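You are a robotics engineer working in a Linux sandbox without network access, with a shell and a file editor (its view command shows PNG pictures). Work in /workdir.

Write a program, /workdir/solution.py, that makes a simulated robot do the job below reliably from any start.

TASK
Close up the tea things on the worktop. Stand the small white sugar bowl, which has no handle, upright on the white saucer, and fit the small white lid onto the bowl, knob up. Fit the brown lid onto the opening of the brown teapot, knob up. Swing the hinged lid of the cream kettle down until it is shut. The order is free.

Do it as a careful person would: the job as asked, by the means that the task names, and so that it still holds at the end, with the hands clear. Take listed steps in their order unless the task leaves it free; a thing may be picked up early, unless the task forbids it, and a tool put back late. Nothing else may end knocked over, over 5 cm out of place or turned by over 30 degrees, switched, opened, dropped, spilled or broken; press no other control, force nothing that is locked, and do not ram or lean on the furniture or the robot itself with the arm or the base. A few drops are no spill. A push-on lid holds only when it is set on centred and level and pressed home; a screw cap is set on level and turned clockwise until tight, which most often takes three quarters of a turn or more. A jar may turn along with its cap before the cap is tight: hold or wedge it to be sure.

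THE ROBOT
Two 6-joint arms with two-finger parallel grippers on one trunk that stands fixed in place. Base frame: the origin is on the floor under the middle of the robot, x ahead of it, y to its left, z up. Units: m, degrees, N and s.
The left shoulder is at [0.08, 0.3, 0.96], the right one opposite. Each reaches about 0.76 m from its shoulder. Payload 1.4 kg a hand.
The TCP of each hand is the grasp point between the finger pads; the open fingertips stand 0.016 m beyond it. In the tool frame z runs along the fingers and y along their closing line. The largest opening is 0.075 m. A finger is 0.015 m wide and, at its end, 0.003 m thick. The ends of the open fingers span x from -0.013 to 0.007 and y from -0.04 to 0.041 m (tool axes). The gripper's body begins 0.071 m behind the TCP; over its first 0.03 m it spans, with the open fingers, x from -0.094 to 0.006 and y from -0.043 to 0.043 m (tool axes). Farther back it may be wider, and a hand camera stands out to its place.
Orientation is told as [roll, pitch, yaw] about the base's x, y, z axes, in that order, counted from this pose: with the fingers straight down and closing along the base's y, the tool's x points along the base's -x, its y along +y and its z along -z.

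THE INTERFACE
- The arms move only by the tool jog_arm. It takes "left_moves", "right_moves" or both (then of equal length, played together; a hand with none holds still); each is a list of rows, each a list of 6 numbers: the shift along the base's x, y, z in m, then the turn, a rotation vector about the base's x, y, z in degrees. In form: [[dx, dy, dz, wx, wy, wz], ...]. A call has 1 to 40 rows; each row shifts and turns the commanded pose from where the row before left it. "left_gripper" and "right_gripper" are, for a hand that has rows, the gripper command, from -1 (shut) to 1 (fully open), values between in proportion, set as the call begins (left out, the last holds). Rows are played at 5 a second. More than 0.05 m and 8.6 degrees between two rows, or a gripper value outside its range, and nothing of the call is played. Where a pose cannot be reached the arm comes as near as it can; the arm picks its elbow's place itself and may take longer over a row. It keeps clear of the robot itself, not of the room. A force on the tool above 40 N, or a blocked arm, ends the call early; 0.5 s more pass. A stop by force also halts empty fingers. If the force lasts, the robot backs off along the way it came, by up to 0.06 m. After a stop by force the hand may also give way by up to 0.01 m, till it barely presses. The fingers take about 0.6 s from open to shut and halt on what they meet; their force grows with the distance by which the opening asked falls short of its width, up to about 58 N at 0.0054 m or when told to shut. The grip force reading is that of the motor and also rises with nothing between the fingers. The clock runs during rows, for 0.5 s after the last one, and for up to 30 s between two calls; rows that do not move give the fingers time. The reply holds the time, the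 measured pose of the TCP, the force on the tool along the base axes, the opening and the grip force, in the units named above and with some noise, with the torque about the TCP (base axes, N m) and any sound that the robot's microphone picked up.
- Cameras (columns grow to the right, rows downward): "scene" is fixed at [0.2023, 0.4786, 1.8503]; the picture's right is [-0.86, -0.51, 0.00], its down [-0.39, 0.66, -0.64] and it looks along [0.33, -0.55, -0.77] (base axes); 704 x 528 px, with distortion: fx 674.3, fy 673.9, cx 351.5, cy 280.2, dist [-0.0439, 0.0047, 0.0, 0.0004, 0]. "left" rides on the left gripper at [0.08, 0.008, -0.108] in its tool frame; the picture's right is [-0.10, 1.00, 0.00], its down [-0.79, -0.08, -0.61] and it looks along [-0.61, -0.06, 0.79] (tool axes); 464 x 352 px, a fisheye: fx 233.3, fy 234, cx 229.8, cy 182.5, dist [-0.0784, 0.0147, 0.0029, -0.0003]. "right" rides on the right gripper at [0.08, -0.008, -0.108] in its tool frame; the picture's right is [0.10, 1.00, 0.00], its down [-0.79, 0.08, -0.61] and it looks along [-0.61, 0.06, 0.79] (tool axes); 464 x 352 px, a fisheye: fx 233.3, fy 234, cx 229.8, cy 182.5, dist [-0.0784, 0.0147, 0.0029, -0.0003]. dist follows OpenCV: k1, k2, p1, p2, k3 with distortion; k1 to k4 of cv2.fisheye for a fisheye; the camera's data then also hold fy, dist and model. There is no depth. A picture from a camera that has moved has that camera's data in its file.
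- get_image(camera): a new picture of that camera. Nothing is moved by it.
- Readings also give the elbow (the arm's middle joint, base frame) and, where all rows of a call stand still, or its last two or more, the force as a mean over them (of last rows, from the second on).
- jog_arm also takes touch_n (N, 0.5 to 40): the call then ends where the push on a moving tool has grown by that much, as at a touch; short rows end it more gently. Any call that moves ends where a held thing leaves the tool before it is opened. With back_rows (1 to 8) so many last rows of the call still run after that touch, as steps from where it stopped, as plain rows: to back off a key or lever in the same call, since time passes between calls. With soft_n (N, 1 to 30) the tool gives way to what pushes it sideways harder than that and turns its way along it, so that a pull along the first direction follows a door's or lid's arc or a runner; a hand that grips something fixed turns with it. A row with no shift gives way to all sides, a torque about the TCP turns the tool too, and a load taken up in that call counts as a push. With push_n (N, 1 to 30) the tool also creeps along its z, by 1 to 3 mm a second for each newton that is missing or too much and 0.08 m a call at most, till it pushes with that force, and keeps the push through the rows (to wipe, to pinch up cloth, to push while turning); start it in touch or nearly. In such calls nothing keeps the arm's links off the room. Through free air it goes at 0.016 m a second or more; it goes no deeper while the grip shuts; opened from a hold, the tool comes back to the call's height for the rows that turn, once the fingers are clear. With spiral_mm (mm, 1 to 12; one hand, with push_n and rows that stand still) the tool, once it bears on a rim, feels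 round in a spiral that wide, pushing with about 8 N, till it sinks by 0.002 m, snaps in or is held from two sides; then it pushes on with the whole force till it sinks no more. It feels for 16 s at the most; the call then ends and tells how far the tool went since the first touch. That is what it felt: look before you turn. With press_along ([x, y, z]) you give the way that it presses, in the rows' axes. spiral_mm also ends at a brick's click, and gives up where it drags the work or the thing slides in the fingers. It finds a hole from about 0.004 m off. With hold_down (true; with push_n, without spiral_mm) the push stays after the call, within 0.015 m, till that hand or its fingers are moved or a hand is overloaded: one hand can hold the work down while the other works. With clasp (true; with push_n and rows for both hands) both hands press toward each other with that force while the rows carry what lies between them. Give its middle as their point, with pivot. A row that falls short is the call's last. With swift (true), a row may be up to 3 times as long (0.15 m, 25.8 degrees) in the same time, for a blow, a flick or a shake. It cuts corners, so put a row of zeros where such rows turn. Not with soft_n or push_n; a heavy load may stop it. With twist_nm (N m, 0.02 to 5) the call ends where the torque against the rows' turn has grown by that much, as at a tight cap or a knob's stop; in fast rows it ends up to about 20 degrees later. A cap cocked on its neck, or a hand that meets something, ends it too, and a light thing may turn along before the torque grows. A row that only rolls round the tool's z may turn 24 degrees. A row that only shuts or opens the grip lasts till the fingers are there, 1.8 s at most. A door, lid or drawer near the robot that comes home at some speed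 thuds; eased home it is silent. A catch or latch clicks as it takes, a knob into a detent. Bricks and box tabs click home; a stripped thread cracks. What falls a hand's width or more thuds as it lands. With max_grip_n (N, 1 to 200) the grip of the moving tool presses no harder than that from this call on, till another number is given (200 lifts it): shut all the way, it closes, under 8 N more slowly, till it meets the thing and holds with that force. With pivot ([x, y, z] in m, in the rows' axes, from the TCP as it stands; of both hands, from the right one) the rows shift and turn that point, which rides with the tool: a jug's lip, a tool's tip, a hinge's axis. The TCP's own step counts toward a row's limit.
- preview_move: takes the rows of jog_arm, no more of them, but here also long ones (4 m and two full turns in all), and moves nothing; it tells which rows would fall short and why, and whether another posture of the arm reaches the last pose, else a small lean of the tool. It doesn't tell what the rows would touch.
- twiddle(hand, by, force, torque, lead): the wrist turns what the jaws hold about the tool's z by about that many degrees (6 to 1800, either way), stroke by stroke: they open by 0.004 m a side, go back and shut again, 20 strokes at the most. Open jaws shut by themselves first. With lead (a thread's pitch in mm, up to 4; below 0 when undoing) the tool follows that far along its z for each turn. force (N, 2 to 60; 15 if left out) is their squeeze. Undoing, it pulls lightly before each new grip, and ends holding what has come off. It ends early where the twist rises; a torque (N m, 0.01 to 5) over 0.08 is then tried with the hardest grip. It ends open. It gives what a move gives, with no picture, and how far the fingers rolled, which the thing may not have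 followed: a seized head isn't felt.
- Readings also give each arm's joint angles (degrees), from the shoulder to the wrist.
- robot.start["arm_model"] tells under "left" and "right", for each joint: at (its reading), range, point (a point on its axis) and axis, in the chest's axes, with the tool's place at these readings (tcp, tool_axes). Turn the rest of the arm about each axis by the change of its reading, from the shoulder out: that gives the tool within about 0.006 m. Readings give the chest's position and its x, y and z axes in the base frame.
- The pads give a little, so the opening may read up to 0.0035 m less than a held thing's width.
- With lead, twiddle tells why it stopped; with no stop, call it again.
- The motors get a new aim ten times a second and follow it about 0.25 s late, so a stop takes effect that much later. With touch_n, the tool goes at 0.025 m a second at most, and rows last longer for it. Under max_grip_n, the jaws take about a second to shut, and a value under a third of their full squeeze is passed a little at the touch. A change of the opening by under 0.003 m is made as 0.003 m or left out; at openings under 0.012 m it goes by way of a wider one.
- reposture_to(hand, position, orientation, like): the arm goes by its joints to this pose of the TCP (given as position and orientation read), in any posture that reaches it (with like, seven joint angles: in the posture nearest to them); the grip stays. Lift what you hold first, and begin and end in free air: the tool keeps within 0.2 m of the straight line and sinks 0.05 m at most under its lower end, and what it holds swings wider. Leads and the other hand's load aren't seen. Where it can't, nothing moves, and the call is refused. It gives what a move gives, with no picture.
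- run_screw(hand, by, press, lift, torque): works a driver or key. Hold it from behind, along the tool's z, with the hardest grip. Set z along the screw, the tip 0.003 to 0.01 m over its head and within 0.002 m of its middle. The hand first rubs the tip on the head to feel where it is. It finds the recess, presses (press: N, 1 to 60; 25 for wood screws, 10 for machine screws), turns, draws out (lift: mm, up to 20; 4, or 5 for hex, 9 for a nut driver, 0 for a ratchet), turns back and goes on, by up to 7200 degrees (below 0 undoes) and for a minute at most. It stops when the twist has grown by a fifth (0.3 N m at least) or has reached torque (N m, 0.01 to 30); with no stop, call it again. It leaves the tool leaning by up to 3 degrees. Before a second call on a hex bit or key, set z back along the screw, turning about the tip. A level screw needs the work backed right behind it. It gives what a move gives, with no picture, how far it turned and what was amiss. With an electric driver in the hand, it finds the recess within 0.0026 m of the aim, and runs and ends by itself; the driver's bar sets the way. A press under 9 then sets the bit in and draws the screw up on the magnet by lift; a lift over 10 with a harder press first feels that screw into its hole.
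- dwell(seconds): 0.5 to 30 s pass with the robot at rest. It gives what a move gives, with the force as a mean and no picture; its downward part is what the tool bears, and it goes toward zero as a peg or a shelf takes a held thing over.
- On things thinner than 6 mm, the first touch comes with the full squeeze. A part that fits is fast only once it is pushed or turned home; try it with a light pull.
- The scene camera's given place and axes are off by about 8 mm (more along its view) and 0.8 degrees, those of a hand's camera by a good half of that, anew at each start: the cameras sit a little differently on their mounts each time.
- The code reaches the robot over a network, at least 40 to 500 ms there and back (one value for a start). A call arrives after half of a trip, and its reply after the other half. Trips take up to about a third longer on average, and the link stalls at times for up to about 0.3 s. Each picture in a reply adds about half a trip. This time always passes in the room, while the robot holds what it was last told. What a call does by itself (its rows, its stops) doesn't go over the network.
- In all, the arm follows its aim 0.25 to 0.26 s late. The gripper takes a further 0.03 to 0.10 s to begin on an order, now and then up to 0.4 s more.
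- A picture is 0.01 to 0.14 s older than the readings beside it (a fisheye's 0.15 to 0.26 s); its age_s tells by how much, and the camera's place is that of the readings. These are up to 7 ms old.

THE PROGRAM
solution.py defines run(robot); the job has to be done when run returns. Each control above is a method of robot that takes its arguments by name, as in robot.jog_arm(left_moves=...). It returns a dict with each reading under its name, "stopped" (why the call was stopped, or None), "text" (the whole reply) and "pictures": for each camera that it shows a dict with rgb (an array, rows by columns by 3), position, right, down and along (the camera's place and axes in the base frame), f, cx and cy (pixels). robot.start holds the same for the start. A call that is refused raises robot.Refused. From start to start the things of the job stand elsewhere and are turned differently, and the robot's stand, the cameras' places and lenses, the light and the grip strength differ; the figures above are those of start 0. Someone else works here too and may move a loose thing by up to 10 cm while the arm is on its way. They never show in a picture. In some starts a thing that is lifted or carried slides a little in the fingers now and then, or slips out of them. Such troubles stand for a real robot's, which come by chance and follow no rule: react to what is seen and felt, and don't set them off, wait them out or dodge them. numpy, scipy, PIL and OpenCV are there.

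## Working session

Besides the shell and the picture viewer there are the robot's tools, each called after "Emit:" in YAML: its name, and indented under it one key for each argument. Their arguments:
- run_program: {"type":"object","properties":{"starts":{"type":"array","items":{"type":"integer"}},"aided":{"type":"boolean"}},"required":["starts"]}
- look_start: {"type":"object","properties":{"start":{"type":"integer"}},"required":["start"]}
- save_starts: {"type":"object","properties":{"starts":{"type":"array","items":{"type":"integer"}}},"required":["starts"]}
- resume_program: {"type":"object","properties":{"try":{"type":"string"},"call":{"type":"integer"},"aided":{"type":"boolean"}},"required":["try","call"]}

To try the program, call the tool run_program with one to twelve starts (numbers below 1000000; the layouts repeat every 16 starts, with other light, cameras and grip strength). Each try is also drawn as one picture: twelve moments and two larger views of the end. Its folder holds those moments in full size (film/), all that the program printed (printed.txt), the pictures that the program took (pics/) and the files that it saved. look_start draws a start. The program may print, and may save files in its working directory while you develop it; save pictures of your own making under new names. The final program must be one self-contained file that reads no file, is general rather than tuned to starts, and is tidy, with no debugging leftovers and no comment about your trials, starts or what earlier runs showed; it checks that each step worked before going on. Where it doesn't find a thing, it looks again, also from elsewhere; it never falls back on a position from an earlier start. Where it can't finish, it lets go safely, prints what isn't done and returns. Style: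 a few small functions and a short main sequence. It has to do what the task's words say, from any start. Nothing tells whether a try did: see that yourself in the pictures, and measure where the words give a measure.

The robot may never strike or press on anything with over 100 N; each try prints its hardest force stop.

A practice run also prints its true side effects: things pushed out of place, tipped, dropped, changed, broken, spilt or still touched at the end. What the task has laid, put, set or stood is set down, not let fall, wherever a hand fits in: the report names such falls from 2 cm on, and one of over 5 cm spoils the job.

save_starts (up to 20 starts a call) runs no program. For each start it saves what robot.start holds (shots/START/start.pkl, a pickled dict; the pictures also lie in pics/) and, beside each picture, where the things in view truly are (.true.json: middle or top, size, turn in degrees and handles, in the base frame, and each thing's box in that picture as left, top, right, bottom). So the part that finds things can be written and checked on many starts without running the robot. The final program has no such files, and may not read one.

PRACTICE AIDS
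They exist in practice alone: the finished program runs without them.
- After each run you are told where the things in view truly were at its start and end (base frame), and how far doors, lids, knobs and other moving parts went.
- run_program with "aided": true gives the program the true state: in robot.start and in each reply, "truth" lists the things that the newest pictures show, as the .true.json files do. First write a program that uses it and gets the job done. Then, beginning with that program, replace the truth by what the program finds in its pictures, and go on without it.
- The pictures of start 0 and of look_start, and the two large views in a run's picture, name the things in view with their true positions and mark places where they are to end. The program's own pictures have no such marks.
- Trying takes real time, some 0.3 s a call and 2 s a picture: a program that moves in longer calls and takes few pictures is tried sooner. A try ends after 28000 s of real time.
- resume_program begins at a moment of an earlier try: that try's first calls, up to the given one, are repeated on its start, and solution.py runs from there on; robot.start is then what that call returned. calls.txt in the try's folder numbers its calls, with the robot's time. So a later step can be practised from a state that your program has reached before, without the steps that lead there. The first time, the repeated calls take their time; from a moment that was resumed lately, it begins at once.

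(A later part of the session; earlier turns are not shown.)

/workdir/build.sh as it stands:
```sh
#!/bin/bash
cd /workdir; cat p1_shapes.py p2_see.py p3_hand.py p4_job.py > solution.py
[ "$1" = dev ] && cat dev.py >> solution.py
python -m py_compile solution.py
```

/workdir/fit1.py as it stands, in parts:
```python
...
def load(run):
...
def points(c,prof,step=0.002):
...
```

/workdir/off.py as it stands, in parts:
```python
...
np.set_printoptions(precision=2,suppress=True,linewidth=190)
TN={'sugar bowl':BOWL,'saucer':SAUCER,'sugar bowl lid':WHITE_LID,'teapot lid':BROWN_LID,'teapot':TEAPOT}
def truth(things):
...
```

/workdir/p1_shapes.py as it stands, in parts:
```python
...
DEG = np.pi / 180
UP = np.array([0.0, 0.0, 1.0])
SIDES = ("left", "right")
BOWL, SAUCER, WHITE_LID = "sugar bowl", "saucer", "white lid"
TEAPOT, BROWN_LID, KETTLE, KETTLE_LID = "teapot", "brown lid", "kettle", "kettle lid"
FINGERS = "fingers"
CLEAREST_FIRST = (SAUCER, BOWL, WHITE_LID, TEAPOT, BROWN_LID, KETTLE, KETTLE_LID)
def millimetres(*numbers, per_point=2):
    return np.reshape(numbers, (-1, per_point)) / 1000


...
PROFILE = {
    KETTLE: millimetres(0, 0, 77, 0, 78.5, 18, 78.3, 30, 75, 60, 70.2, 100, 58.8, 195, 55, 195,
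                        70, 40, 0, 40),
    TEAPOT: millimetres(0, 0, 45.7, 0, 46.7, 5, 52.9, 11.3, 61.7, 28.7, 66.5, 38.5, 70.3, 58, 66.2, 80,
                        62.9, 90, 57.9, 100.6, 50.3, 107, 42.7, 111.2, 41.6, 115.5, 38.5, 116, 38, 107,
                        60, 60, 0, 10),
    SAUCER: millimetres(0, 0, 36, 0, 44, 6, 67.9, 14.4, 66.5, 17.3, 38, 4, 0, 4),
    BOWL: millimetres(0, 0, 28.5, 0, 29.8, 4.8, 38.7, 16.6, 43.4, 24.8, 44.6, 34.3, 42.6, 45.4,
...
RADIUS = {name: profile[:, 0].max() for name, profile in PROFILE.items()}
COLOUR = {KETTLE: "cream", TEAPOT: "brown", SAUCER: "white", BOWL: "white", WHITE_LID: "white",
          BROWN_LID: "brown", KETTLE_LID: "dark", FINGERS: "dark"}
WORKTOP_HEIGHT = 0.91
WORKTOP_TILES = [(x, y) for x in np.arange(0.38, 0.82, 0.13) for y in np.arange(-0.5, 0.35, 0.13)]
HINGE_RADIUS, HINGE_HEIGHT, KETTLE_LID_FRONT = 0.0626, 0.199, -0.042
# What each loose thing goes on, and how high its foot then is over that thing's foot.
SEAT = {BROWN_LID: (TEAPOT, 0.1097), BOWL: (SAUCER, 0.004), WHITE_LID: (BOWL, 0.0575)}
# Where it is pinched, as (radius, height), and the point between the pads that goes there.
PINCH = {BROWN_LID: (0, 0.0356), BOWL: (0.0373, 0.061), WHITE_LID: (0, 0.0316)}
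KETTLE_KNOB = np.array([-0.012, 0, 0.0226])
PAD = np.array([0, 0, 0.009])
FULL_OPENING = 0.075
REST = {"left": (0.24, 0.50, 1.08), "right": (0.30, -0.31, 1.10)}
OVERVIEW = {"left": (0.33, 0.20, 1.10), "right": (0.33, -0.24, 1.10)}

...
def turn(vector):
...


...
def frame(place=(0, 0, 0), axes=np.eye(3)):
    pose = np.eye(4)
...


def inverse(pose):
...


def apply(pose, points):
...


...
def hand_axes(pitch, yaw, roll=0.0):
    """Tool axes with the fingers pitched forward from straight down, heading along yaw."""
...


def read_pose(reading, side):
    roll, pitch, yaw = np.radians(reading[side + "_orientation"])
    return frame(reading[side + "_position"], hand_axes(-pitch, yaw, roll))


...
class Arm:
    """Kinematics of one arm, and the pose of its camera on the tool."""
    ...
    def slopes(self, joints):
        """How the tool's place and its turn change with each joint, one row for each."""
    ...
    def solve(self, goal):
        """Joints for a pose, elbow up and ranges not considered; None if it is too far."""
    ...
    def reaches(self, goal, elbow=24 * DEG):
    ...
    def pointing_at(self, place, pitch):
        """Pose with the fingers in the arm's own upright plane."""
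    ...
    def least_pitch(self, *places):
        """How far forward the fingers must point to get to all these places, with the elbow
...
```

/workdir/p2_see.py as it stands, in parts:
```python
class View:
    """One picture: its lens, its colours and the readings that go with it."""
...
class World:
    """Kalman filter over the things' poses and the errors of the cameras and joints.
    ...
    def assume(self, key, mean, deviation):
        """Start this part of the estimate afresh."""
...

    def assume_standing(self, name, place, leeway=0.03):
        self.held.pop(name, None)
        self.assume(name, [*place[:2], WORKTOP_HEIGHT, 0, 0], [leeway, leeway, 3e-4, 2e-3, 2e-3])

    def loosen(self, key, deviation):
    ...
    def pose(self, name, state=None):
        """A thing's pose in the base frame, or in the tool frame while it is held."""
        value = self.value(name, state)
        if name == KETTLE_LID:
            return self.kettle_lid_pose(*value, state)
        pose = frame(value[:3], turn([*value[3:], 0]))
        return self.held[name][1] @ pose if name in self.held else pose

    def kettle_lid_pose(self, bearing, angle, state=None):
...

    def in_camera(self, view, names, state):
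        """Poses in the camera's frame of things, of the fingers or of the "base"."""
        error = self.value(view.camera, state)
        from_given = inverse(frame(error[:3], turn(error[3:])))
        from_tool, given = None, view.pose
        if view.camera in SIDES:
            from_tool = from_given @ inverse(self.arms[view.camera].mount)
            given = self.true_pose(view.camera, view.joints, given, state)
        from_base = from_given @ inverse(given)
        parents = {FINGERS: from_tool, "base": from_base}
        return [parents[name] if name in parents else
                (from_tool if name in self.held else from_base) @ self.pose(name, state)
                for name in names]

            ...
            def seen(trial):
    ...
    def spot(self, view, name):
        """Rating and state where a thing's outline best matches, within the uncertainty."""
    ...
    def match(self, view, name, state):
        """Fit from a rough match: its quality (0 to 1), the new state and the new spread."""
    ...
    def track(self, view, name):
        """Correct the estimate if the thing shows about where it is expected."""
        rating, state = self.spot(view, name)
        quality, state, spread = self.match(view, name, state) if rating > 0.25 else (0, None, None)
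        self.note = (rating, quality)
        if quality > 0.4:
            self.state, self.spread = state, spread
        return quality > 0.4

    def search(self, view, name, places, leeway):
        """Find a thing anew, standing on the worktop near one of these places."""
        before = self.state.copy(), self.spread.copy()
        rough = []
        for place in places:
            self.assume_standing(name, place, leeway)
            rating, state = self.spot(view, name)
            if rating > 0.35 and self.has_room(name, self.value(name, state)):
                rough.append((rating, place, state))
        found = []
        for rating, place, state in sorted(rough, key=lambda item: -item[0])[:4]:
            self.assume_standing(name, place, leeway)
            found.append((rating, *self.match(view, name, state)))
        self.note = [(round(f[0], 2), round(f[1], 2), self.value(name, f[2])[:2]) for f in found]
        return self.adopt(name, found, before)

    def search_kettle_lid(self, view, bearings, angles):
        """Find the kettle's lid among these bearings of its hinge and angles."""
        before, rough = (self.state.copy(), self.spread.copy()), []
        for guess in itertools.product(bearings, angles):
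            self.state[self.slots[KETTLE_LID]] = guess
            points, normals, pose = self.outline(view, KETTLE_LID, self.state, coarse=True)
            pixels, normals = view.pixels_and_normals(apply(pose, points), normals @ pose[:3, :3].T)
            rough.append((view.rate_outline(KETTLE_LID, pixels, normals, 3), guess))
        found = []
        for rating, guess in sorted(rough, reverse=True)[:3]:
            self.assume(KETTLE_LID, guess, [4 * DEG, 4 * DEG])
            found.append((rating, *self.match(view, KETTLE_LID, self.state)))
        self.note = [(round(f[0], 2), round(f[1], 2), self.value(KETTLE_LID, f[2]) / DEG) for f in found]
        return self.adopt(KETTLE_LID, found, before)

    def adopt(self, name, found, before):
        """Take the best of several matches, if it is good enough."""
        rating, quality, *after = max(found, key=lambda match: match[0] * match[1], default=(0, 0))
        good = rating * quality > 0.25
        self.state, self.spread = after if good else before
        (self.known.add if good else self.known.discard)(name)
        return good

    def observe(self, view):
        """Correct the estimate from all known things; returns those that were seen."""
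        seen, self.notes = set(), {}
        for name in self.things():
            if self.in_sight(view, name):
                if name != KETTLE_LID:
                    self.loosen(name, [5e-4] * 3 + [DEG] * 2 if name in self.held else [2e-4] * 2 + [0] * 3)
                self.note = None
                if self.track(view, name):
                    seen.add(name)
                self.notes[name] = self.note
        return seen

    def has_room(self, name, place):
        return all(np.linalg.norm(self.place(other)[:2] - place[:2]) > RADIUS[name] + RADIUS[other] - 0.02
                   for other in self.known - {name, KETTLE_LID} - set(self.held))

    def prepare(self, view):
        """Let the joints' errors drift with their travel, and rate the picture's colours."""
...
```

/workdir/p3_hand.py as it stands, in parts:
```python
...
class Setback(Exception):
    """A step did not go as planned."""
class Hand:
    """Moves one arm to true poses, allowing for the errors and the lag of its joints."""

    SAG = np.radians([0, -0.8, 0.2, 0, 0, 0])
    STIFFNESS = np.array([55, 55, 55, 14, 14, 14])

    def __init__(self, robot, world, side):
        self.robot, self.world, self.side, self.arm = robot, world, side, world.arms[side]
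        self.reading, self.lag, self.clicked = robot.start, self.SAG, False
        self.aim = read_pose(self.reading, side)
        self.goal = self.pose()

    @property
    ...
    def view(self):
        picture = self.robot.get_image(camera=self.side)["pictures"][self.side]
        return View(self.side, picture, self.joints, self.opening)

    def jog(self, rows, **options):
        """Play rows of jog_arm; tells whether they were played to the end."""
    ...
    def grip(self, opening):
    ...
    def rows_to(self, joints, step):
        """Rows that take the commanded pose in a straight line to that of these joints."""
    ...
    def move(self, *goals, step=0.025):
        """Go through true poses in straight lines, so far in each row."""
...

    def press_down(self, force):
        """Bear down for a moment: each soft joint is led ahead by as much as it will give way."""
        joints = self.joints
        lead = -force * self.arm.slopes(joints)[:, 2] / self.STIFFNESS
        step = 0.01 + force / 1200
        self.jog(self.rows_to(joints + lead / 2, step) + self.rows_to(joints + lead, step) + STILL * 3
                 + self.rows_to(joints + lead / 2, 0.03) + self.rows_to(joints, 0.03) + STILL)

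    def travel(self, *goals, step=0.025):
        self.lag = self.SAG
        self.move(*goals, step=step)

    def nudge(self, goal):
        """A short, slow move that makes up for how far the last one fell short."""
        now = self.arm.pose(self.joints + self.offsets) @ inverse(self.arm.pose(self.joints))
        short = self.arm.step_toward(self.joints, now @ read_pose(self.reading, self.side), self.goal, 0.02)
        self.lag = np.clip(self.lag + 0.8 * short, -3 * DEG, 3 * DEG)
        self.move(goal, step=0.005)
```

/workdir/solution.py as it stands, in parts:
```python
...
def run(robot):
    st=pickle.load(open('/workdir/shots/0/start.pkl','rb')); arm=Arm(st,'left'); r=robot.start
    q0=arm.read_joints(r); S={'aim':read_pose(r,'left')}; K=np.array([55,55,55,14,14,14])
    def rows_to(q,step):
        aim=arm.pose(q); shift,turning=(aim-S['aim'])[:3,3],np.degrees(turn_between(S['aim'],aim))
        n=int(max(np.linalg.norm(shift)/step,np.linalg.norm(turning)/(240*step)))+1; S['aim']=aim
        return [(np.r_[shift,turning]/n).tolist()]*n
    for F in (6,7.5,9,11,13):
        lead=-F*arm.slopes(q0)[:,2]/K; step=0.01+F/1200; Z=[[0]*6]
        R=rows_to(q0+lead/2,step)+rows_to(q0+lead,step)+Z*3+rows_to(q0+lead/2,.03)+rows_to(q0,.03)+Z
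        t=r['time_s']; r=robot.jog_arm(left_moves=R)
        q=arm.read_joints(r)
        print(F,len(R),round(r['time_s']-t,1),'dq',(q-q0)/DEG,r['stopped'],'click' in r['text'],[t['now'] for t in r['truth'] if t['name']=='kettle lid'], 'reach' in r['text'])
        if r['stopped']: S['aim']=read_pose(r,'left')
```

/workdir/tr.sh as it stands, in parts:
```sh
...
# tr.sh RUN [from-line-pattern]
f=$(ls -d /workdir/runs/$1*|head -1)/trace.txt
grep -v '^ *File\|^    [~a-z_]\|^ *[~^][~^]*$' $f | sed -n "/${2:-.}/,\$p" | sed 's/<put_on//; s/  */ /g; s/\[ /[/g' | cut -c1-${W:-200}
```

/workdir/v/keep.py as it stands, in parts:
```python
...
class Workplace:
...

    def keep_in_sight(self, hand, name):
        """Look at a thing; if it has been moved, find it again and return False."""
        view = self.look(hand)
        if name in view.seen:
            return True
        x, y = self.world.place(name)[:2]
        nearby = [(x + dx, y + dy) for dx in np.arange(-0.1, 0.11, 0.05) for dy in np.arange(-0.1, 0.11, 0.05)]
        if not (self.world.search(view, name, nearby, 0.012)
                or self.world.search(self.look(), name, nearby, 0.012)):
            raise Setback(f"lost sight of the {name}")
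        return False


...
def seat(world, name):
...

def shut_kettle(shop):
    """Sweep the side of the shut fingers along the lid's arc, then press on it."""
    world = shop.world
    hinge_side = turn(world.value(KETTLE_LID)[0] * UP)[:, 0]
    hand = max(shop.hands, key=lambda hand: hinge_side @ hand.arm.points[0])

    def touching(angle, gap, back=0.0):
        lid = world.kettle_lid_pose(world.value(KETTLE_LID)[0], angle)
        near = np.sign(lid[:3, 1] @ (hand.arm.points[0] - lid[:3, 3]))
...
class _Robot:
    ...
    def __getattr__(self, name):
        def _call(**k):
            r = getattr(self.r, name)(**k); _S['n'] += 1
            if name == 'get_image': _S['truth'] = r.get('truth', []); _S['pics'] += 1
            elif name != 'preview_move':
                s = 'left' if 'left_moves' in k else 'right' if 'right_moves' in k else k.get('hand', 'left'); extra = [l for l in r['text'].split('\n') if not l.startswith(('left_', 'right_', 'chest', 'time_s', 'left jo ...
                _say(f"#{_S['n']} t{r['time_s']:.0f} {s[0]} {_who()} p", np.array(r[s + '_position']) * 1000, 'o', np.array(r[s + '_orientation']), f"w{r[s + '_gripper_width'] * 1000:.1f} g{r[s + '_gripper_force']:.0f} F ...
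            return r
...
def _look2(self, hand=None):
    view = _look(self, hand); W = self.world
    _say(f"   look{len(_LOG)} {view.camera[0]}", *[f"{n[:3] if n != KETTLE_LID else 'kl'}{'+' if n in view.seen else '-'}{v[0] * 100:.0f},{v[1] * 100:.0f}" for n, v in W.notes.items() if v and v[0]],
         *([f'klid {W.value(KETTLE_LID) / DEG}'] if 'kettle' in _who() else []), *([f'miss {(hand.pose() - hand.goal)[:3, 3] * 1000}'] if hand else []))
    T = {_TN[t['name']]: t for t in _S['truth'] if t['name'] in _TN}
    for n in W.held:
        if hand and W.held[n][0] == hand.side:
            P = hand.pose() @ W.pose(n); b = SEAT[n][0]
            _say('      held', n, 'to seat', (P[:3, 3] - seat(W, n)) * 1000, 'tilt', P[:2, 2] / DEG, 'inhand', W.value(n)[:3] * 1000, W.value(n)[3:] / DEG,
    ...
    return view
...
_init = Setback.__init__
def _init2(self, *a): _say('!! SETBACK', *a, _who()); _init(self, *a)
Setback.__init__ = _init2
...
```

```bash
cd /workdir
python - <<'E'
s=open('p1_shapes.py').read()
s=s.replace("SAUCER: millimetres(0, 0, 36, 0, 44, 6, 67.9, 14.4, 66.5, 17.3, 38, 4, 0, 4)","SAUCER: millimetres(0, 0, 36, 0, 44, 6, 67.9, 14.4, 66.5, 17.3, 38, 6.5, 0, 6.5)")
s=s.replace("BOWL: (SAUCER, 0.004)","BOWL: (SAUCER, 0.0065)").replace("BOWL: (0.0373, 0.061)","BOWL: (0.0373, 0.055)")
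s=s.replace("WORKTOP_TILES = [(x, y) for x in np.arange(0.38, 0.82, 0.13) for y in np.arange(-0.5, 0.35, 0.13)]","WORKTOP_TILES = [(x, y, WORKTOP_HEIGHT)\n                 for x in np.arange(0.38, 0.82, 0.13) for y in np.arange(-0.5, 0.35, 0.13)]")
s=s.replace("WORKTOP_HEIGHT = 0.91\n",'# How well an outline of each colour must match before it counts as found.\nCONVINCING = {"white": 0.42, "brown": 0.33, "cream": 0.25, "dark": 0.25}\nWORKTOP_HEIGHT = 0.91\n')
open('p1_shapes.py','w').write(s)

s=open('p2_see.py').read()
s=s.replace('''    def assume_standing(self, name, place, leeway=0.03):
        self.held.pop(name, None)
        self.assume(name, [*place[:2], WORKTOP_HEIGHT, 0, 0], [leeway, leeway, 3e-4, 2e-3, 2e-3])
''','''    def assume_standing(self, name, place, leeway):
        """Start afresh with a thing about upright here; on the worktop it is quite level."""
        settled = [3e-4, 2e-3, 2e-3] if place[2] == WORKTOP_HEIGHT else [0.003, 3 * DEG, 3 * DEG]
        self.held.pop(name, None)
        self.assume(name, [*place, 0, 0], [leeway, leeway, *settled])

    def assume_held(self, name, side, tool):
        """From now on a thing rides with this tool, and may slide or swing about its pads."""
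        pads = frame(apply(tool, PAD), np.transpose([np.cross(tool[:3, 1], UP), tool[:3, 1], UP]))
        pads[:3, :3] = Rotation.from_matrix(pads[:3, :3]).as_matrix()
        self.held[name] = side, inverse(tool) @ pads, inverse(pads) @ self.pose(name)
        self.assume(name, np.zeros(5), [0.002, 0.002, 0.002, 3 * DEG, 3 * DEG])
''')
s=s.replace("return self.held[name][1] @ pose if name in self.held else pose","return self.held[name][1] @ pose @ self.held[name][2] if name in self.held else pose")
s=s.replace('''    def in_camera(self, view''','''    def seat(self, name):
        """Where a loose thing's foot belongs."""
        base, height = SEAT[name]
        return apply(self.pose(base), height * UP)

    def in_camera(self, view''')
s=s.replace('''        if quality > 0.4:
            self.state, self.spread = state, spread
        return quality > 0.4
''','''        if name in self.held and quality < 0.75:
            slid = self.match_slid(view, name)
            self.slid = slid[0]
            if slid[0] > quality + 0.05:
                quality, state, spread = slid
        if quality > 0.4:
            self.state, self.spread = state, spread
        return quality > 0.4

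    def match_slid(self, view, name):
        """The best match of a held thing that may have slid or swung in the fingers."""
        before, value, rough, found = (self.state.copy(), self.spread.copy()), self.value(name), [], []
        deviation = [0.003, 0.002, 0.004, 4 * DEG, 4 * DEG]
        for swing in itertools.product(np.radians([-7, 0, 7]), np.radians([-21, -14, -7, 0, 7, 14, 21])):
            self.assume(name, value + [0, 0, 0, *swing], deviation)
            rough.append(self.spot(view, name))
        for _, state in sorted(rough, key=lambda item: -item[0])[:5]:
            self.assume(name, self.value(name, state), deviation)
            found.append(self.match(view, name, self.state))
        self.state, self.spread = before
        return max(found, key=lambda match: match[0])
''')
s=s.replace('''        """Find a thing anew, standing on the worktop near one of these places."""''','''        """Find a thing anew, standing near one of these places."""''')
s=s.replace("good = rating * quality > 0.25","good = rating * quality > CONVINCING[COLOUR[name]]")
s=s.replace("self.loosen(name, [5e-4] * 3 + [DEG] * 2 if name in self.held else [2e-4] * 2 + [0] * 3)\n                self.note = None","self.loosen(name, [5e-4] * 3 + [DEG] * 2 if name in self.held else [2e-4] * 2 + [0] * 3)\n                self.note = self.slid = None")
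s=s.replace("self.notes[name] = self.note","self.notes[name] = self.note and (*self.note, self.slid)")
s=s.replace('''        return all(np.linalg.norm(self.place(other)[:2] - place[:2]) > RADIUS[name] + RADIUS[other] - 0.02
                   for other in self.known - {name, KETTLE_LID} - set(self.held))''','''        """Whether a thing could stand here without being inside another."""
        stacked = {other for upper, (lower, _) in SEAT.items() if name in (upper, lower) for other in (upper, lower)}
        return all(np.linalg.norm(self.place(other)[:2] - place[:2]) > RADIUS[name] + RADIUS[other] - 0.02
                   or (abs(self.place(other)[2] - place[2]) > 0.002 and (other in stacked or name == SAUCER or other == SAUCER))
                   for other in self.known - {name, KETTLE_LID} - set(self.held))''')
open('p2_see.py','w').write(s)

s=open('p3_hand.py').read()
s=s.replace("STIFFNESS = np.array([55, 55, 55, 14, 14, 14])","STIFFNESS = np.array([75, 75, 75, 10, 10, 10])")
a=s.index("    def press_down"); b=s.index("    def travel")
s=s[:a]+'''    def press_down(self, joints, force):
        """Bear down for a moment: each soft joint is led ahead by as much as it will give way."""
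        lead = -force * self.arm.slopes(joints)[:, 2] / self.STIFFNESS
        shares = np.r_[np.linspace(0, 1, 11), 1, 1, 1, np.linspace(1, 0, 9)]
        if not self.jog([row for share in shares for row in self.rows_to(joints + share * lead, 0.033)]):
            self.jog(self.rows_to(joints, 0.01))

'''+s[b:]
open('p3_hand.py','w').write(s)
E
cat > p4_job.py <<'E'


class Workplace:
    """The two hands and the cameras, and the ways to look for things with them."""

    def __init__(self, robot):
        self.robot, self.homes = robot, {}
        self.world = World({side: Arm(robot.start, side) for side in SIDES})
        self.hands = [Hand(robot, self.world, side) for side in SIDES]

    def look(self, hand=None):
        """Take a picture with a hand's camera, or with the scene's, and learn from it."""
        view = hand.view() if hand else View("scene", self.robot.get_image(camera="scene")["pictures"]["scene"])
        self.world.prepare(view)
        view.seen = self.world.observe(view)
        return view

    def search(self, view, name, places=WORKTOP_TILES, leeway=0.03):
        """Look for a thing in a picture: on the worktop, and where it is meant to end."""
        world = self.world
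        if name == KETTLE_LID:
            return KETTLE in world.known and world.search_kettle_lid(
                view, np.radians(range(0, 360, 10)), np.radians([2, 20, 40, 60, 70, 80, 90]))
        if name in SEAT and SEAT[name][0] in world.known:
            places = [*places, world.seat(name)]
        return world.search(view, name, places, leeway)

    def survey(self):
        """Check on everything, from above and through both hands' cameras, and find what is lost."""
        views = [self.look()]
        if not self.world.known:
            for name in CLEAREST_FIRST:
                if self.search(views[0], name):
                    views[0].seen.add(name)
        for hand in self.hands:
            hand.travel(overview(hand))
            views.append(self.look(hand))
            hand.travel(rest(hand))
        lost = [name for name in CLEAREST_FIRST if not any(name in view.seen for view in views)]
        self.world.known -= set(lost)
        for name in lost:
            any(self.search(view, name) for view in views)

    def keep_in_sight(self, hand, name):
        """Look at a thing; if it has been moved, find it again and return False."""
        view = self.look(hand)
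        if name in view.seen:
            return True
        x, y, _ = self.world.place(name)
        steps = np.arange(-0.1, 0.11, 0.05)
        nearby = [(x + dx, y + dy, WORKTOP_HEIGHT) for dx in steps for dy in steps]
        if not (self.search(view, name, nearby, 0.012) or self.search(self.look(), name, nearby, 0.012)):
            raise Setback(f"lost sight of the {name}")
        return False


def rest(hand):
    return hand.arm.pointing_at(np.array(REST[hand.side]), 32 * DEG)


def overview(hand):
    return hand.arm.pointing_at(np.array(OVERVIEW[hand.side]), 32 * DEG)


def raised(pose, height):
    return frame(height * UP) @ pose


def miss(place, goal):
    """Level distance and height of one place from another."""
    gap = place - goal
    return np.hypot(*gap[:2]), gap[2]


def rise(hand):
    """From wherever it starts, take a hand up to its resting place."""
    x, y, z = hand.pose()[:3, 3]
    if z < 1.0:
        hand.travel(hand.arm.pointing_at(np.array([x - 0.03, y, 1.03]), 20 * DEG))
    hand.travel(rest(hand))


def close_in(hand, goal, point, stages, unmoved):
    """Bring a point of the tool to its goal by stages, looking after every move.

    A stage is a distance still to go and how far the point may be off there, sideways and in
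    height. Returns False as soon as the target is seen to have been moved.
    """
    for distance, sideways, upward in stages:
        for _ in range(10):
            hand.nudge(goal(distance))
            if not unmoved():
                return False
            off, high = miss(apply(hand.pose(), point()), apply(goal(distance), point()))
            if off < sideways and abs(high) < upward:
                break
        else:
            if off > 2 * sideways or abs(high) > 2 * upward:
                raise Setback("the hand does not get to its goal")
    return True


def grip_point(world, hand, name, pose):
    """Where to pinch a thing in a pose: a lid's knob, or the freer side of the bowl's rim."""
    radius, height = PINCH[name]
    sideways = turn(hand.arm.heading(world.place(name)) * UP)[:, 1]
    room = [min((np.linalg.norm(world.place(name) + sign * radius * sideways - world.place(other))
                 for other in world.known & {KETTLE, TEAPOT}), default=1) for sign in (1, -1)]
    radius *= 1 if room[0] > room[1] else -1
    middle = apply(pose, height * UP)
    heading = hand.arm.heading(middle) + np.arcsin(radius / np.hypot(*(middle - hand.arm.points[0])[:2]))
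    return middle + radius * turn(heading * UP)[:, 1]


def carrying_pitch(world, hand, name):
    """The least forward pitch of the fingers with which a hand gets a thing to its seat."""
    ends = [grip_point(world, hand, name, pose) for pose in (world.pose(name), frame(world.seat(name)))]
    top = max(end[2] for end in ends) + HOVER
    return hand.arm.least_pitch(*ends, *(np.r_[end[:2], top] for end in ends))


def pick_up(shop, hand, name):
    """Come down on a thing, following it if it is moved, and pinch it."""
    world = shop.world

    def above(height):
        place = grip_point(world, hand, name, world.pose(name)) + height * UP
        return hand.arm.pointing_at(place, pitch) @ frame(-PAD)

    def unmoved():
        return shop.keep_in_sight(hand, name)

    hand.travel(overview(hand))
    hand.grip(0.032 if name == BOWL else 0.045)
    unmoved()
    for _ in range(4):
        pitch = carrying_pitch(world, hand, name)
        if pitch > 66 * DEG:
            raise Setback(f"the {name} or its place is out of reach")
        entry = above(0.06)
        hand.travel(entry)
        stages = [(0.035, 0.006, 0.01), (0.018, 0.004, 0.006), (0.006, 0.003, 0.006), (0, 0.002, 0.002)]
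        if unmoved() and close_in(hand, above, lambda: PAD, stages, unmoved):
            break
        hand.travel(entry)
    else:
        raise Setback(f"the {name} keeps moving")
    hand.grip(0)
    if hand.opening < 0.002:
        raise Setback(f"missed the {name}")
    if world.place(name)[2] < WORKTOP_HEIGHT + 0.003:
        shop.homes[name] = world.place(name)
    world.assume_held(name, hand.side, hand.pose())
    shop.look(hand)
    return pitch


def holding_at(world, hand, name, place, pitch):
    """Tool pose that has the held thing upright at a place."""
    held = world.pose(name)
    axes = hand_axes(pitch, hand.arm.heading(place))
    for _ in range(2):
        axes = hand_axes(pitch, hand.arm.heading(place - axes @ held[:3, 3]))
    levelling = np.cross(axes @ held[:3, 2], UP)
    axes = turn(levelling * min(1, 20 * DEG / (np.linalg.norm(levelling) + 1e-9))) @ axes
    for extra in np.radians(range(12)):
        tipped = turn(-extra * axes[:, 1]) @ axes
        pose = frame(place - tipped @ held[:3, 3], tipped)
        if hand.arm.reaches(pose, elbow=14 * DEG):
            break
    return pose


def check_hold(shop, hand, name):
    if hand.opening < 0.002:
        del shop.world.held[name]
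        shop.world.known.discard(name)
        raise Setback(f"the {name} slipped out of the fingers")


def carry(shop, hand, name, place, pitch):
    """Lift the held thing clear of what lies on its way, and take it over a place."""
    world = shop.world
    start = apply(hand.pose(), world.place(name))
    way = np.linspace(start, place, 20)[:, :2]
    tops = [world.place(other)[2] + PROFILE[other][:, 1].max() + 0.022
            for other in world.known - {name, KETTLE, KETTLE_LID}
            if np.linalg.norm(way - world.place(other)[:2], axis=1).min() < RADIUS[name] + RADIUS[other] + 0.01]
    level = max(place[2] + HOVER, *tops, WORKTOP_HEIGHT + 0.045)
    for goal in ([*start[:2], min(level, start[2] + 0.03)], [*start[:2], level], [*place[:2], level]):
        hand.nudge(holding_at(world, hand, name, np.array(goal), pitch), step=0.012)
        check_hold(shop, hand, name)
        shop.look(hand)


def set_down(shop, hand, name, pitch):
    """Take the held thing over its seat and lower it, centring it on the way."""
    world, base = shop.world, SEAT[name][0]

    def above(height):
        return holding_at(world, hand, name, world.seat(name) + height * UP, pitch)

    def unmoved():
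        check_hold(shop, hand, name)
        return shop.keep_in_sight(hand, base)

    for _ in range(4):
        carry(shop, hand, name, world.seat(name), pitch)
        stages = [(0.03, 0.003, 0.01), (0.016, 0.0013 if name != BOWL else 0.0025, 0.005)]
        if unmoved() and close_in(hand, above, lambda: world.place(name), stages, unmoved):
            for _ in range(2):
                hand.nudge(above(-0.003))
                unmoved()
                off, high = miss(apply(hand.pose(), world.place(name)), world.seat(name))
                if high < 0.003:
                    break
            if high < 0.005 and off < 0.006:
                return let_go(shop, hand, name)
    raise Setback(f"could not seat the {name}")


def let_go(shop, hand, name):
    """Open the fingers, draw them back and see how the thing has come to rest."""
    place = apply(hand.pose(), shop.world.place(name))
    hand.grip(hand.opening + 0.02)
    shop.world.assume_standing(name, place, 0.003)
    for distance in (0.035, 0.03):
        hand.travel(hand.pose() @ frame(-distance * UP), step=0.008)
        shop.look(hand)


def put_on(shop, name):
    world = shop.world
    hand = min(shop.hands, key=lambda hand: (carrying_pitch(world, hand, name),
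                                             np.linalg.norm(hand.arm.points[0] - world.place(name))))
    set_down(shop, hand, name, pick_up(shop, hand, name))


def tip_kettle_lid(shop, hand):
    """Sweep the side of the shut fingers along the lid's arc, till it drops onto its catch."""
    world = shop.world

    def beside(angle, gap, back=0.0):
        lid = world.kettle_lid_pose(world.value(KETTLE_LID)[0], angle)
        near = np.sign(lid[:3, 1] @ (hand.arm.points[0] - lid[:3, 3]))
        place = apply(lid, np.array([-0.018, near * (0.046 + back), 0.011 + gap]))
        return hand.arm.pointing_at(place, hand.arm.least_pitch(place))

    for back in (0.14, 0.06):
        hand.travel(beside(world.value(KETTLE_LID)[1], 0.025, back))
        if not shop.look(hand).seen & {KETTLE, KETTLE_LID}:
            raise Setback("the kettle is not where it was")
    hand.grip(0)
    bearing, angle = world.value(KETTLE_LID)
    hand.travel(beside(angle, 0.025))
    hand.travel(*(beside(part, 0.003) for part in np.linspace(angle, 15 * DEG, 7)), step=0.008)
    hand.travel(beside(15 * DEG, 0.01, 0.06), step=0.015)
    world.assume(KETTLE_LID, [bearing, 3 * DEG], [2 * DEG, 3 * DEG])


def latch_kettle_lid(shop, hand):
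    """Take the lid by its knob, so that the fingers cannot slide off, and press till it clicks."""
    world = shop.world

    def at_knob(distance):
        pose = hand.arm.pointing_at(apply(world.pose(KETTLE_LID), KETTLE_KNOB), pitch)
        return raised(pose @ frame(-PAD - distance * UP), min(0.02, distance / 3))

    def unmoved():
        return shop.look(hand)

    pitch = hand.arm.least_pitch(apply(world.pose(KETTLE_LID), KETTLE_KNOB)) - 2 * DEG
    hand.grip(0.05)
    hand.travel(at_knob(0.08))
    if KETTLE_LID not in shop.look(hand).seen:
        raise Setback("the kettle's lid has not come down")
    close_in(hand, at_knob, lambda: PAD, [(0.04, 0.01, 0.01), (0.018, 0.005, 0.005), (0, 0.004, 0.003)], unmoved)
    hand.grip(0)
    joints = hand.joints
    for force in (5, 8, 11, 14, 18, 23, 30):
        if hand.clicked or hand.opening < 0.015:
            break
        hand.press_down(joints, force)
    hand.grip(0.05)
    hand.travel(at_knob(0.03), at_knob(0.08), step=0.01)
    world.assume(KETTLE_LID, [world.value(KETTLE_LID)[0], 0 if hand.clicked else 2 * DEG],
                 [2 * DEG, (0.3 if hand.clicked else 2) * DEG])
    shop.look(hand)


def shut_kettle(shop):
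    hinge_side = turn(shop.world.value(KETTLE_LID)[0] * UP)[:, 0]
    hand = max(shop.hands, key=lambda hand: hinge_side @ hand.arm.points[0])
    hand.clicked = False
    hand.travel(overview(hand))
    if shop.world.value(KETTLE_LID)[1] > 12 * DEG:
        tip_kettle_lid(shop, hand)
    latch_kettle_lid(shop, hand)


def is_done(world, name):
    """Whether the kettle's lid is shut, or a loose thing rests level and centred on its seat."""
    if not can_see(world, name):
        return False
    if name == KETTLE_LID:
        return world.value(name)[1] < 1.2 * DEG
    off, high = miss(world.place(name), world.seat(name))
    tilt = np.arccos(min(1, world.pose(name)[:3, 2] @ world.pose(SEAT[name][0])[:3, 2]))
    return off < (0.012 if name == BOWL else 0.005) and abs(high) < 0.004 and tilt < 4.5 * DEG


def can_see(world, name):
    return {name, KETTLE if name == KETTLE_LID else SEAT[name][0]} <= world.known


def withdraw(shop):
    """Set down what is still held, and take the hands out of the way."""
    for hand in shop.hands:
        if miss(hand.pose()[:3, 3], rest(hand)[:3, 3])[0] > 0.03 or hand.pose()[2, 3] < 1.05:
            if hand.opening < 0.03:
                hand.grip(0.03)
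            back = hand.pose() @ frame(-0.03 * UP)
            hand.travel(back, raised(back, max(0, 1.06 - back[2, 3])), overview(hand), rest(hand))
            hand.grip(FULL_OPENING)


def run(robot):
    shop = Workplace(robot)
    world, tries = shop.world, {KETTLE_LID: 3, BROWN_LID: 3, BOWL: 3, WHITE_LID: 3}
    for hand in shop.hands:
        rise(hand)
    while True:
        shop.survey()
        to_do = [name for name in tries if not is_done(world, name)]
        ready = [name for name in to_do if tries[name] and can_see(world, name)
                 and not (name == WHITE_LID and BOWL in to_do)]
        if not ready:
            break
        tries[ready[0]] -= 1
        try:
            shut_kettle(shop) if ready[0] == KETTLE_LID else put_on(shop, ready[0])
        except Setback as reason:
            print(f"{ready[0]}: {reason}")
            if world.held:
                return
        withdraw(shop)
    print("Not done: " + ", ".join(to_do) if to_do else "All done.")
E
python - <<'E'
s=open('/workdir/p1_shapes.py').read()
s=s.replace("FULL_OPENING = 0.075\n","FULL_OPENING = 0.075\nHOVER = 0.035\n")
open('/workdir/p1_shapes.py','w').write(s)
s=open('/workdir/p3_hand.py').read()
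s=s.replace("def nudge(self, goal):","def nudge(self, goal, step=0.005):").replace("self.move(goal, step=0.005)","self.move(goal, step=step)").replace('"""A short, slow move that','"""A slow move that')
open('/workdir/p3_hand.py','w').write(s)
E
cat > dev.py <<'E'


# ---- development hooks (not part of the final program) ----
import pickle, traceback, time, sys
np.set_printoptions(precision=1, suppress=True, linewidth=200)
_TN = {'sugar bowl': BOWL, 'saucer': SAUCER, 'sugar bowl lid': WHITE_LID, 'teapot lid': BROWN_LID, 'teapot': TEAPOT}
_HALF = {BOWL: .0323, SAUCER: .0087, WHITE_LID: .018, BROWN_LID: .020, TEAPOT: .059}
_LOG, _MOVES, _F, _S = [], [], open('trace.txt', 'w'), {'n': 0, 'truth': [], 'pics': 0, 'T': {}}
def _say(*a): print(*a, file=_F, flush=True)
def _who():
    return '<'.join([f.name for f in traceback.extract_stack()[::-1] if f.filename.endswith('solution.py') and not f.name.startswith(('_', '<')) and f.name not in ('jog', 'move', 'run', 'view', 'look', 'close_in', 'unmoved', 'keep_in_sight', 'put_on', 'shut_kettle')][:2])
def _foot(t):
    n = _TN[t['name']]; p = np.array(t['centre']) - _HALF[n] * UP
    return p + (.003 * turn(t.get('turn', t.get('turned', 0)) * DEG * UP)[:, 0] if n == TEAPOT else 0)
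class _Robot:
    def __init__(self, robot): self.r, self.start, self.Refused = robot, robot.start, robot.Refused
    def __getattr__(self, name):
        def _call(**k):
            r = getattr(self.r, name)(**k); _S['n'] += 1
            if name == 'get_image':
                _S['truth'] = r.get('truth', []); _S['pics'] += 1
                for t in _S['truth']:
                    if t['name'] in _TN:
                        n = _TN[t['name']]; o = _S['T'].get(n); _S['T'][n] = t
                        if o and n not in _S['W'].held and (np.linalg.norm(np.subtract(o['centre'], t['centre'])) > .006 or abs(o['tilt'] - t['tilt']) > 6): _say('   TRUE-MOVED', n, o['centre'], '->', t['centre'], 'tilt', t['tilt'])
            elif name != 'preview_move':
                s = 'left' if 'left_moves' in k else 'right' if 'right_moves' in k else k.get('hand', 'left'); extra = [l for l in r['text'].split('\n') if not l.startswith(('left_', 'right_', 'chest', 'time_s', 'left joints', 'right joints', 'stops so far'))]
                _say(f"#{_S['n']} t{r['time_s']:.0f} {s[0]} {_who()} p", (np.array(r[s + '_position']) * 1000).round().astype(int), 'o', np.array(r[s + '_orientation']).round().astype(int), f"w{r[s + '_gripper_width'] * 1000:.1f}", r['stopped'] or '', *extra)
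            return r
        return _call
def _rel(W, n, P):
    T = _S['T']; b = SEAT[n][0]
    return [n, 'to seat', (P[:3, 3] - W.seat(n)) * 1000, 'tilt', P[:2, 2] / DEG,
            *(['TRUE', ((_foot(T[n]) - _foot(T[b]) - SEAT[n][1] * UP) * 1000).round().astype(int), T[n]['tilt']] if n in T and b in T else [])]
_look = Workplace.look
def _look2(self, hand=None):
    _S['W'] = W = self.world; before = dict(state0=W.state.copy(), spread0=W.spread.copy()); view = _look(self, hand)
    _say(f"   look{len(_LOG)} {view.camera[0]}", *[f"{n[:3] if n != KETTLE_LID else 'kl'}{'+' if n in view.seen else '-'}{v[0] * 100:.0f},{v[1] * 100:.0f}" + (f">{v[2] * 100:.0f}" if v[2] is not None else '') for n, v in W.notes.items() if v and v[0]],
         *([f'klid {W.value(KETTLE_LID) / DEG}', [t['now'] for t in _S['truth'] if t['name'] == 'kettle lid']] if 'kettle' in _who() else []), *([f'miss {(hand.pose() - hand.goal)[:3, 3] * 1000}'] if hand else []))
    for n in W.held:
        if hand and W.held[n][0] == hand.side: _say('      held', *_rel(W, n, hand.pose() @ W.pose(n)), 'inhand', W.value(n)[:3] * 1000, W.value(n)[3:] / DEG)
    _LOG.append(dict(camera=view.camera, picture=view.picture, joints=view.joints, opening=view.opening, state=W.state.copy(), spread=W.spread.copy(), known=set(W.known), held=dict(W.held), seen=view.seen, truth=_S['truth'], who=_who(), wood=dict(W.wood), **before))
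    return view
Workplace.look = _look2
for _n in ('search', 'search_kettle_lid'):
    def _wrap(f):
        def _g(self, view, *a):
            r = f(self, view, *a); _say('   SEARCH', view.camera, a[0] if isinstance(a[0], str) else 'kettle lid', r, [(float(a), float(b), (c * (1000 if abs(c).max() < 2 else 1)).round().astype(int).tolist()) for a, b, c in self.note]); return r
        return _g
    setattr(World, _n, _wrap(getattr(World, _n)))
_move = Hand.move
def _move2(self, *goals, step=0.025):
    q0 = self.joints; _move(self, *goals, step=step)
    _MOVES.append(dict(side=self.side, q0=q0, q=self.joints, cmd=self.arm.solve(goals[-1]) - self.offsets + self.lag, lag=self.lag, step=step, n=len(goals), held=[n for n in self.world.held if self.world.held[n][0] == self.side], who=_who()))
Hand.move = _move2
_letgo = let_go
def let_go(shop, hand, name):
    _letgo(shop, hand, name); _say('   LEFT', *_rel(shop.world, name, shop.world.pose(name)))
_survey = Workplace.survey
def _survey2(self, *a):
    _survey(self, *a); W = self.world; _say('   SURVEYED done:', [n for n in (KETTLE_LID, *SEAT) if is_done(W, n)], 'unknown:', set(PROFILE) - W.known)
Workplace.survey = _survey2
_init = Setback.__init__
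def _init2(self, *a): _say('!! SETBACK', *a, _who()); _init(self, *a)
Setback.__init__ = _init2
_run = run
def run(robot):
    t0 = time.process_time()
    try: _run(_Robot(robot))
    except Exception: _say(traceback.format_exc()); print(traceback.format_exc()[-300:])
    for n in SEAT: _say('FINAL', *_rel(_S['W'], n, _S['W'].pose(n)))
    pickle.dump((robot.start, _LOG), open('log.pkl', 'wb')); pickle.dump(_MOVES, open('moves.pkl', 'wb')); print('pics', _S['pics'], 'cpu', round(time.process_time() - t0))
E
python -c "
import pickle
st,L=pickle.load(open('runs/013_start0/log.pkl','rb')); print([t for t in L[1]['truth'] if t['name']=='teapot'])"; ./build.sh dev
```

```text
[{'name': 'teapot', 'centre': [0.62, -0.154, 0.969], 'size': [0.253, 0.14, 0.119], 'yaw': 90.0, 'tilt': 0, 'foot_top_z': [0.91, 1.029], 'handles': [[0.62, -0.033, 0.978]]}]
```

```bash
cd /workdir && sed -i "s/t.get('turn', t.get('turned', 0))/t['yaw']/" dev.py && ./build.sh dev
```

```text
(no output)
```

Emit:
run_program:
  starts: [0,1,5]
  aided: true

```text
start 0: the program ran to its end; ended at 288 s after 129 calls; force stops 0; side effects: none; picture: runs/016_start0/film.png
truly, at the start (base frame, m): sugar bowl middle [0.6, 0.063, 0.942], turned -93.0 degrees; saucer middle [0.439, -0.069, 0.919], turned -172.0 degrees; sugar bowl lid middle [0.467, 0.079, 0.928], turned 0.0 degrees; teapot lid middle [0.441, -0.226, 0.93], turned 0.0 degrees; teapot middle [0.62, -0.154, 0.969], turned 90.0 degrees; kettle lid middle [0.749, 0.103, 1.166], turned to 81.8 degrees (shut 0.0, open 82.0); sponge middle [0.528, 0.19, 0.926]; top pantry counter drawer middle [0.625, -0.119, 0.778], slid to 0.0 (shut 0.0, open 0.475); second pantry counter drawer middle [0.625, -0.119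, 0.634], slid to 0.0 (shut 0.0, open 0.475)
truly, at the end (base frame, m): sugar bowl middle [0.6, 0.063, 0.942], turned -93.0 degrees; saucer middle [0.439, -0.069, 0.919], turned -172.0 degrees; sugar bowl lid middle [0.467, 0.079, 0.928], turned 0.0 degrees; teapot lid middle [0.617, -0.15, 1.039], turned 3.0 degrees; teapot middle [0.62, -0.154, 0.969], turned 90.0 degrees; kettle lid middle [0.75, 0.053, 1.109], turned to -0.0 degrees (shut 0.0, open 82.0)
truly, parts that move: kettle lid turns from 0 (shut) to 82 (open) degrees: 81.8 at the start, 0 to 81.8 on the way, -0 at the end; top pantry counter drawer slides from 0 (shut) to 475 (open) mm: 0 at the start, 0 to 0 on the way, 0 at the end; second pantry counter drawer slides from 0 (shut) to 475 (open) mm: 0 at the start, 0 to 0 on the way, 0 at the end; kettle switch turns from 0 (shut) to 14 (open) degrees: 0 at the start, 0 to 0 on the way, 0 at the end
sugar bowl: out of reach
sugar bowl: out of reach
sugar bowl: out of reach
Not done: sugar bowl, white lid
pics 47 cpu 27

start 1: the program ran to its end; ended at 269 s after 144 calls; force stops 0; side effects: none; picture: runs/016_start1/film.png
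truly, at the start (base frame, m): sugar bowl middle [0.55, 0.08, 0.942], turned 90.0 degrees; saucer middle [0.4, -0.098, 0.919], turned -28.0 degrees; sugar bowl lid middle [0.361, 0.118, 0.928], turned 98.0 degrees; teapot lid middle [0.443, -0.309, 0.93], turned 25.0 degrees; teapot middle [0.632, -0.261, 0.969], turned -71.0 degrees; kettle lid middle [0.699, 0.103, 1.166], turned to 81.8 degrees (shut 0.0, open 82.0); top pantry counter drawer middle [0.575, -0.119, 0.778], slid to 0.0 (shut 0.0, open 0.475); sponge middle [0.478, 0.19, 0.926]; mug middle [0.85, -0.182, 0.957], turned 90.0 degrees; kettle middle [0.7, 0.081, 1.008], turned 90.0 degrees; second pantry counter drawer middle [0.575, -0.119, 0.634], slid to 0.0 (shut 0.0, open 0.475)
truly, at the end (base frame, m): sugar bowl middle [0.55, 0.08, 0.942], turned 90.0 degrees; saucer middle [0.4, -0.098, 0.919], turned -28.0 degrees; sugar bowl lid middle [0.361, 0.118, 0.928], turned 98.0 degrees; teapot lid middle [0.631, -0.265, 1.039], turned 26.0 degrees; teapot middle [0.632, -0.261, 0.969], turned -71.0 degrees; kettle lid middle [0.7, 0.103, 1.166], turned to 82.0 degrees (shut 0.0, open 82.0); sponge middle [0.478, 0.19, 0.926]
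truly, parts that move: kettle lid turns from 0 (shut) to 82 (open) degrees: 81.8 at the start, 81.8 to 82 on the way, 82 at the end; top pantry counter drawer slides from 0 (shut) to 475 (open) mm: 0 at the start, 0 to 0 on the way, 0 at the end; second pantry counter drawer slides from 0 (shut) to 475 (open) mm: 0 at the start, 0 to 0 on the way, 0 at the end; kettle switch turns from 0 (shut) to 14 (open) degrees: 0 at the start, 0 to 0 on the way, 0 at the end
kettle lid: the kettle's lid has not come down
kettle lid: the kettle's lid has not come down
kettle lid: the kettle's lid has not come down
sugar bowl: out of reach
sugar bowl: out of reach
sugar bowl: out of reach
Not done: kettle lid, sugar bowl, white lid
pics 53 cpu 28

start 5: the program ran to its end; ended at 190 s after 108 calls; force stops 0; side effects: teapot lid was dropped, not set down; picture: runs/016_start5/film.png
truly, at the start (base frame, m): sugar bowl middle [0.55, -0.02, 0.942], turned 90.0 degrees; saucer middle [0.405, -0.185, 0.919], turned 12.0 degrees; sugar bowl lid middle [0.43, -0.03, 0.928], turned 90.0 degrees; teapot lid middle [0.429, -0.471, 0.93], turned 132.0 degrees; teapot middle [0.657, -0.306, 0.969], turned 139.0 degrees; kettle lid middle [0.699, 0.003, 1.166], turned to 81.8 degrees (shut 0.0, open 82.0); sponge middle [0.478, 0.09, 0.926]
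truly, at the end (base frame, m): sugar bowl middle [0.55, -0.02, 0.942], turned 90.0 degrees; saucer middle [0.405, -0.185, 0.919], turned 12.0 degrees; sugar bowl lid middle [0.43, -0.03, 0.928], turned 90.0 degrees; teapot lid middle [0.427, -0.47, 0.93], turned 137.0 degrees; teapot middle [0.657, -0.306, 0.969], turned 139.0 degrees; kettle lid middle [0.71, -0.055, 1.112], turned to 2.8 degrees (shut 0.0, open 82.0); top pantry counter drawer middle [0.575, -0.219, 0.778], slid to 0.0 (shut 0.0, open 0.475)
truly, parts that move: kettle lid turns from 0 (shut) to 82 (open) degrees: 81.8 at the start, 2.7 to 81.8 on the way, 2.8 at the end; top pantry counter drawer slides from 0 (shut) to 475 (open) mm: 0 at the start, 0 to 0 on the way, 0 at the end; kettle switch turns from 0 (shut) to 14 (open) degrees: 0 at the start, 0 to 0 on the way, 0 at the end; second pantry counter drawer slides from 0 (shut) to 475 (open) mm: 0 at the start, 0 to 0 on the way, 0 at the end
kettle lid: the kettle's lid has not come down
brown lid: the arm was stopped
pics 39 cpu 21
```

```bash
cd /workdir; grep -h 'SETBACK\|LEFT\|SURVEYED\|TRUE-MOVED\|FINAL\|Error' runs/016*/trace.txt | cut -c1-170
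```

```text
   SURVEYED done: [] unknown: set()
   SURVEYED done: ['kettle lid'] unknown: set()
   LEFT brown lid to seat [-0.9 -0.2 -3.1] tilt [-1.6 -0.6] TRUE [-3  1 -1] 0
   SURVEYED done: ['kettle lid', 'brown lid'] unknown: set()
!! SETBACK out of reach travel<pick_up
   SURVEYED done: ['kettle lid', 'brown lid'] unknown: set()
!! SETBACK out of reach travel<pick_up
   SURVEYED done: ['kettle lid', 'brown lid'] unknown: set()
!! SETBACK out of reach travel<pick_up
   SURVEYED done: ['kettle lid', 'brown lid'] unknown: set()
FINAL brown lid to seat [-0.9 -0.2 -2.5] tilt [-1.8 -0.6] TRUE [-3  1 -1] 0
FINAL sugar bowl to seat [163.9 129.   -5.7] tilt [0.1 0.1] TRUE [161 132  -7] 0
FINAL white lid to seat [-133.4   18.9  -57.1] tilt [0. 0.] TRUE [-133   16  -57] 0
   SURVEYED done: [] unknown: set()
!! SETBACK the kettle's lid has not come down latch_kettle_lid
   SURVEYED done: [] unknown: set()
!! SETBACK the kettle's lid has not come down latch_kettle_lid
   SURVEYED done: [] unknown: set()
!! SETBACK the kettle's lid has not come down latch_kettle_lid
   SURVEYED done: [] unknown: set()
   LEFT brown lid to seat [ 1.2 -1.  -3.7] tilt [-2.  -0.1] TRUE [-2 -1 -1] 0
   SURVEYED done: ['brown lid'] unknown: set()
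!! SETBACK out of reach travel<pick_up
   SURVEYED done: ['brown lid'] unknown: set()
!! SETBACK out of reach travel<pick_up
   SURVEYED done: ['brown lid'] unknown: set()
!! SETBACK out of reach travel<pick_up
   SURVEYED done: ['brown lid'] unknown: set()
FINAL brown lid to seat [ 0.7 -2.1 -3.2] tilt [-1.6  0. ] TRUE [-2 -1 -1] 0
FINAL sugar bowl to seat [150.3 178.   -6.1] tilt [ 0.1 -0. ] TRUE [150 178  -7] 0
FINAL white lid to seat [-189.9   38.4  -56.7] tilt [ 0.  -0.1] TRUE [-189   38  -57] 0
   SURVEYED done: [] unknown: set()
!! SETBACK the kettle's lid has not come down latch_kettle_lid
   SURVEYED done: [] unknown: set()
   SURVEYED done: [] unknown: set()
   SURVEYED done: [] unknown: set()
!! SETBACK the arm was stopped nudge<carry
FINAL brown lid to seat [-631.7  308.1 -990.9] tilt [-47.9   0.2] TRUE [-231 -165  -97] 2
FINAL sugar bowl to seat [147.1 164.1  -5.6] tilt [-0.  0.] TRUE [145 165  -7] 0
FINAL white lid to seat [-120.7   -8.5  -57.2] tilt [0. 0.] TRUE [-120  -10  -57] 0
```

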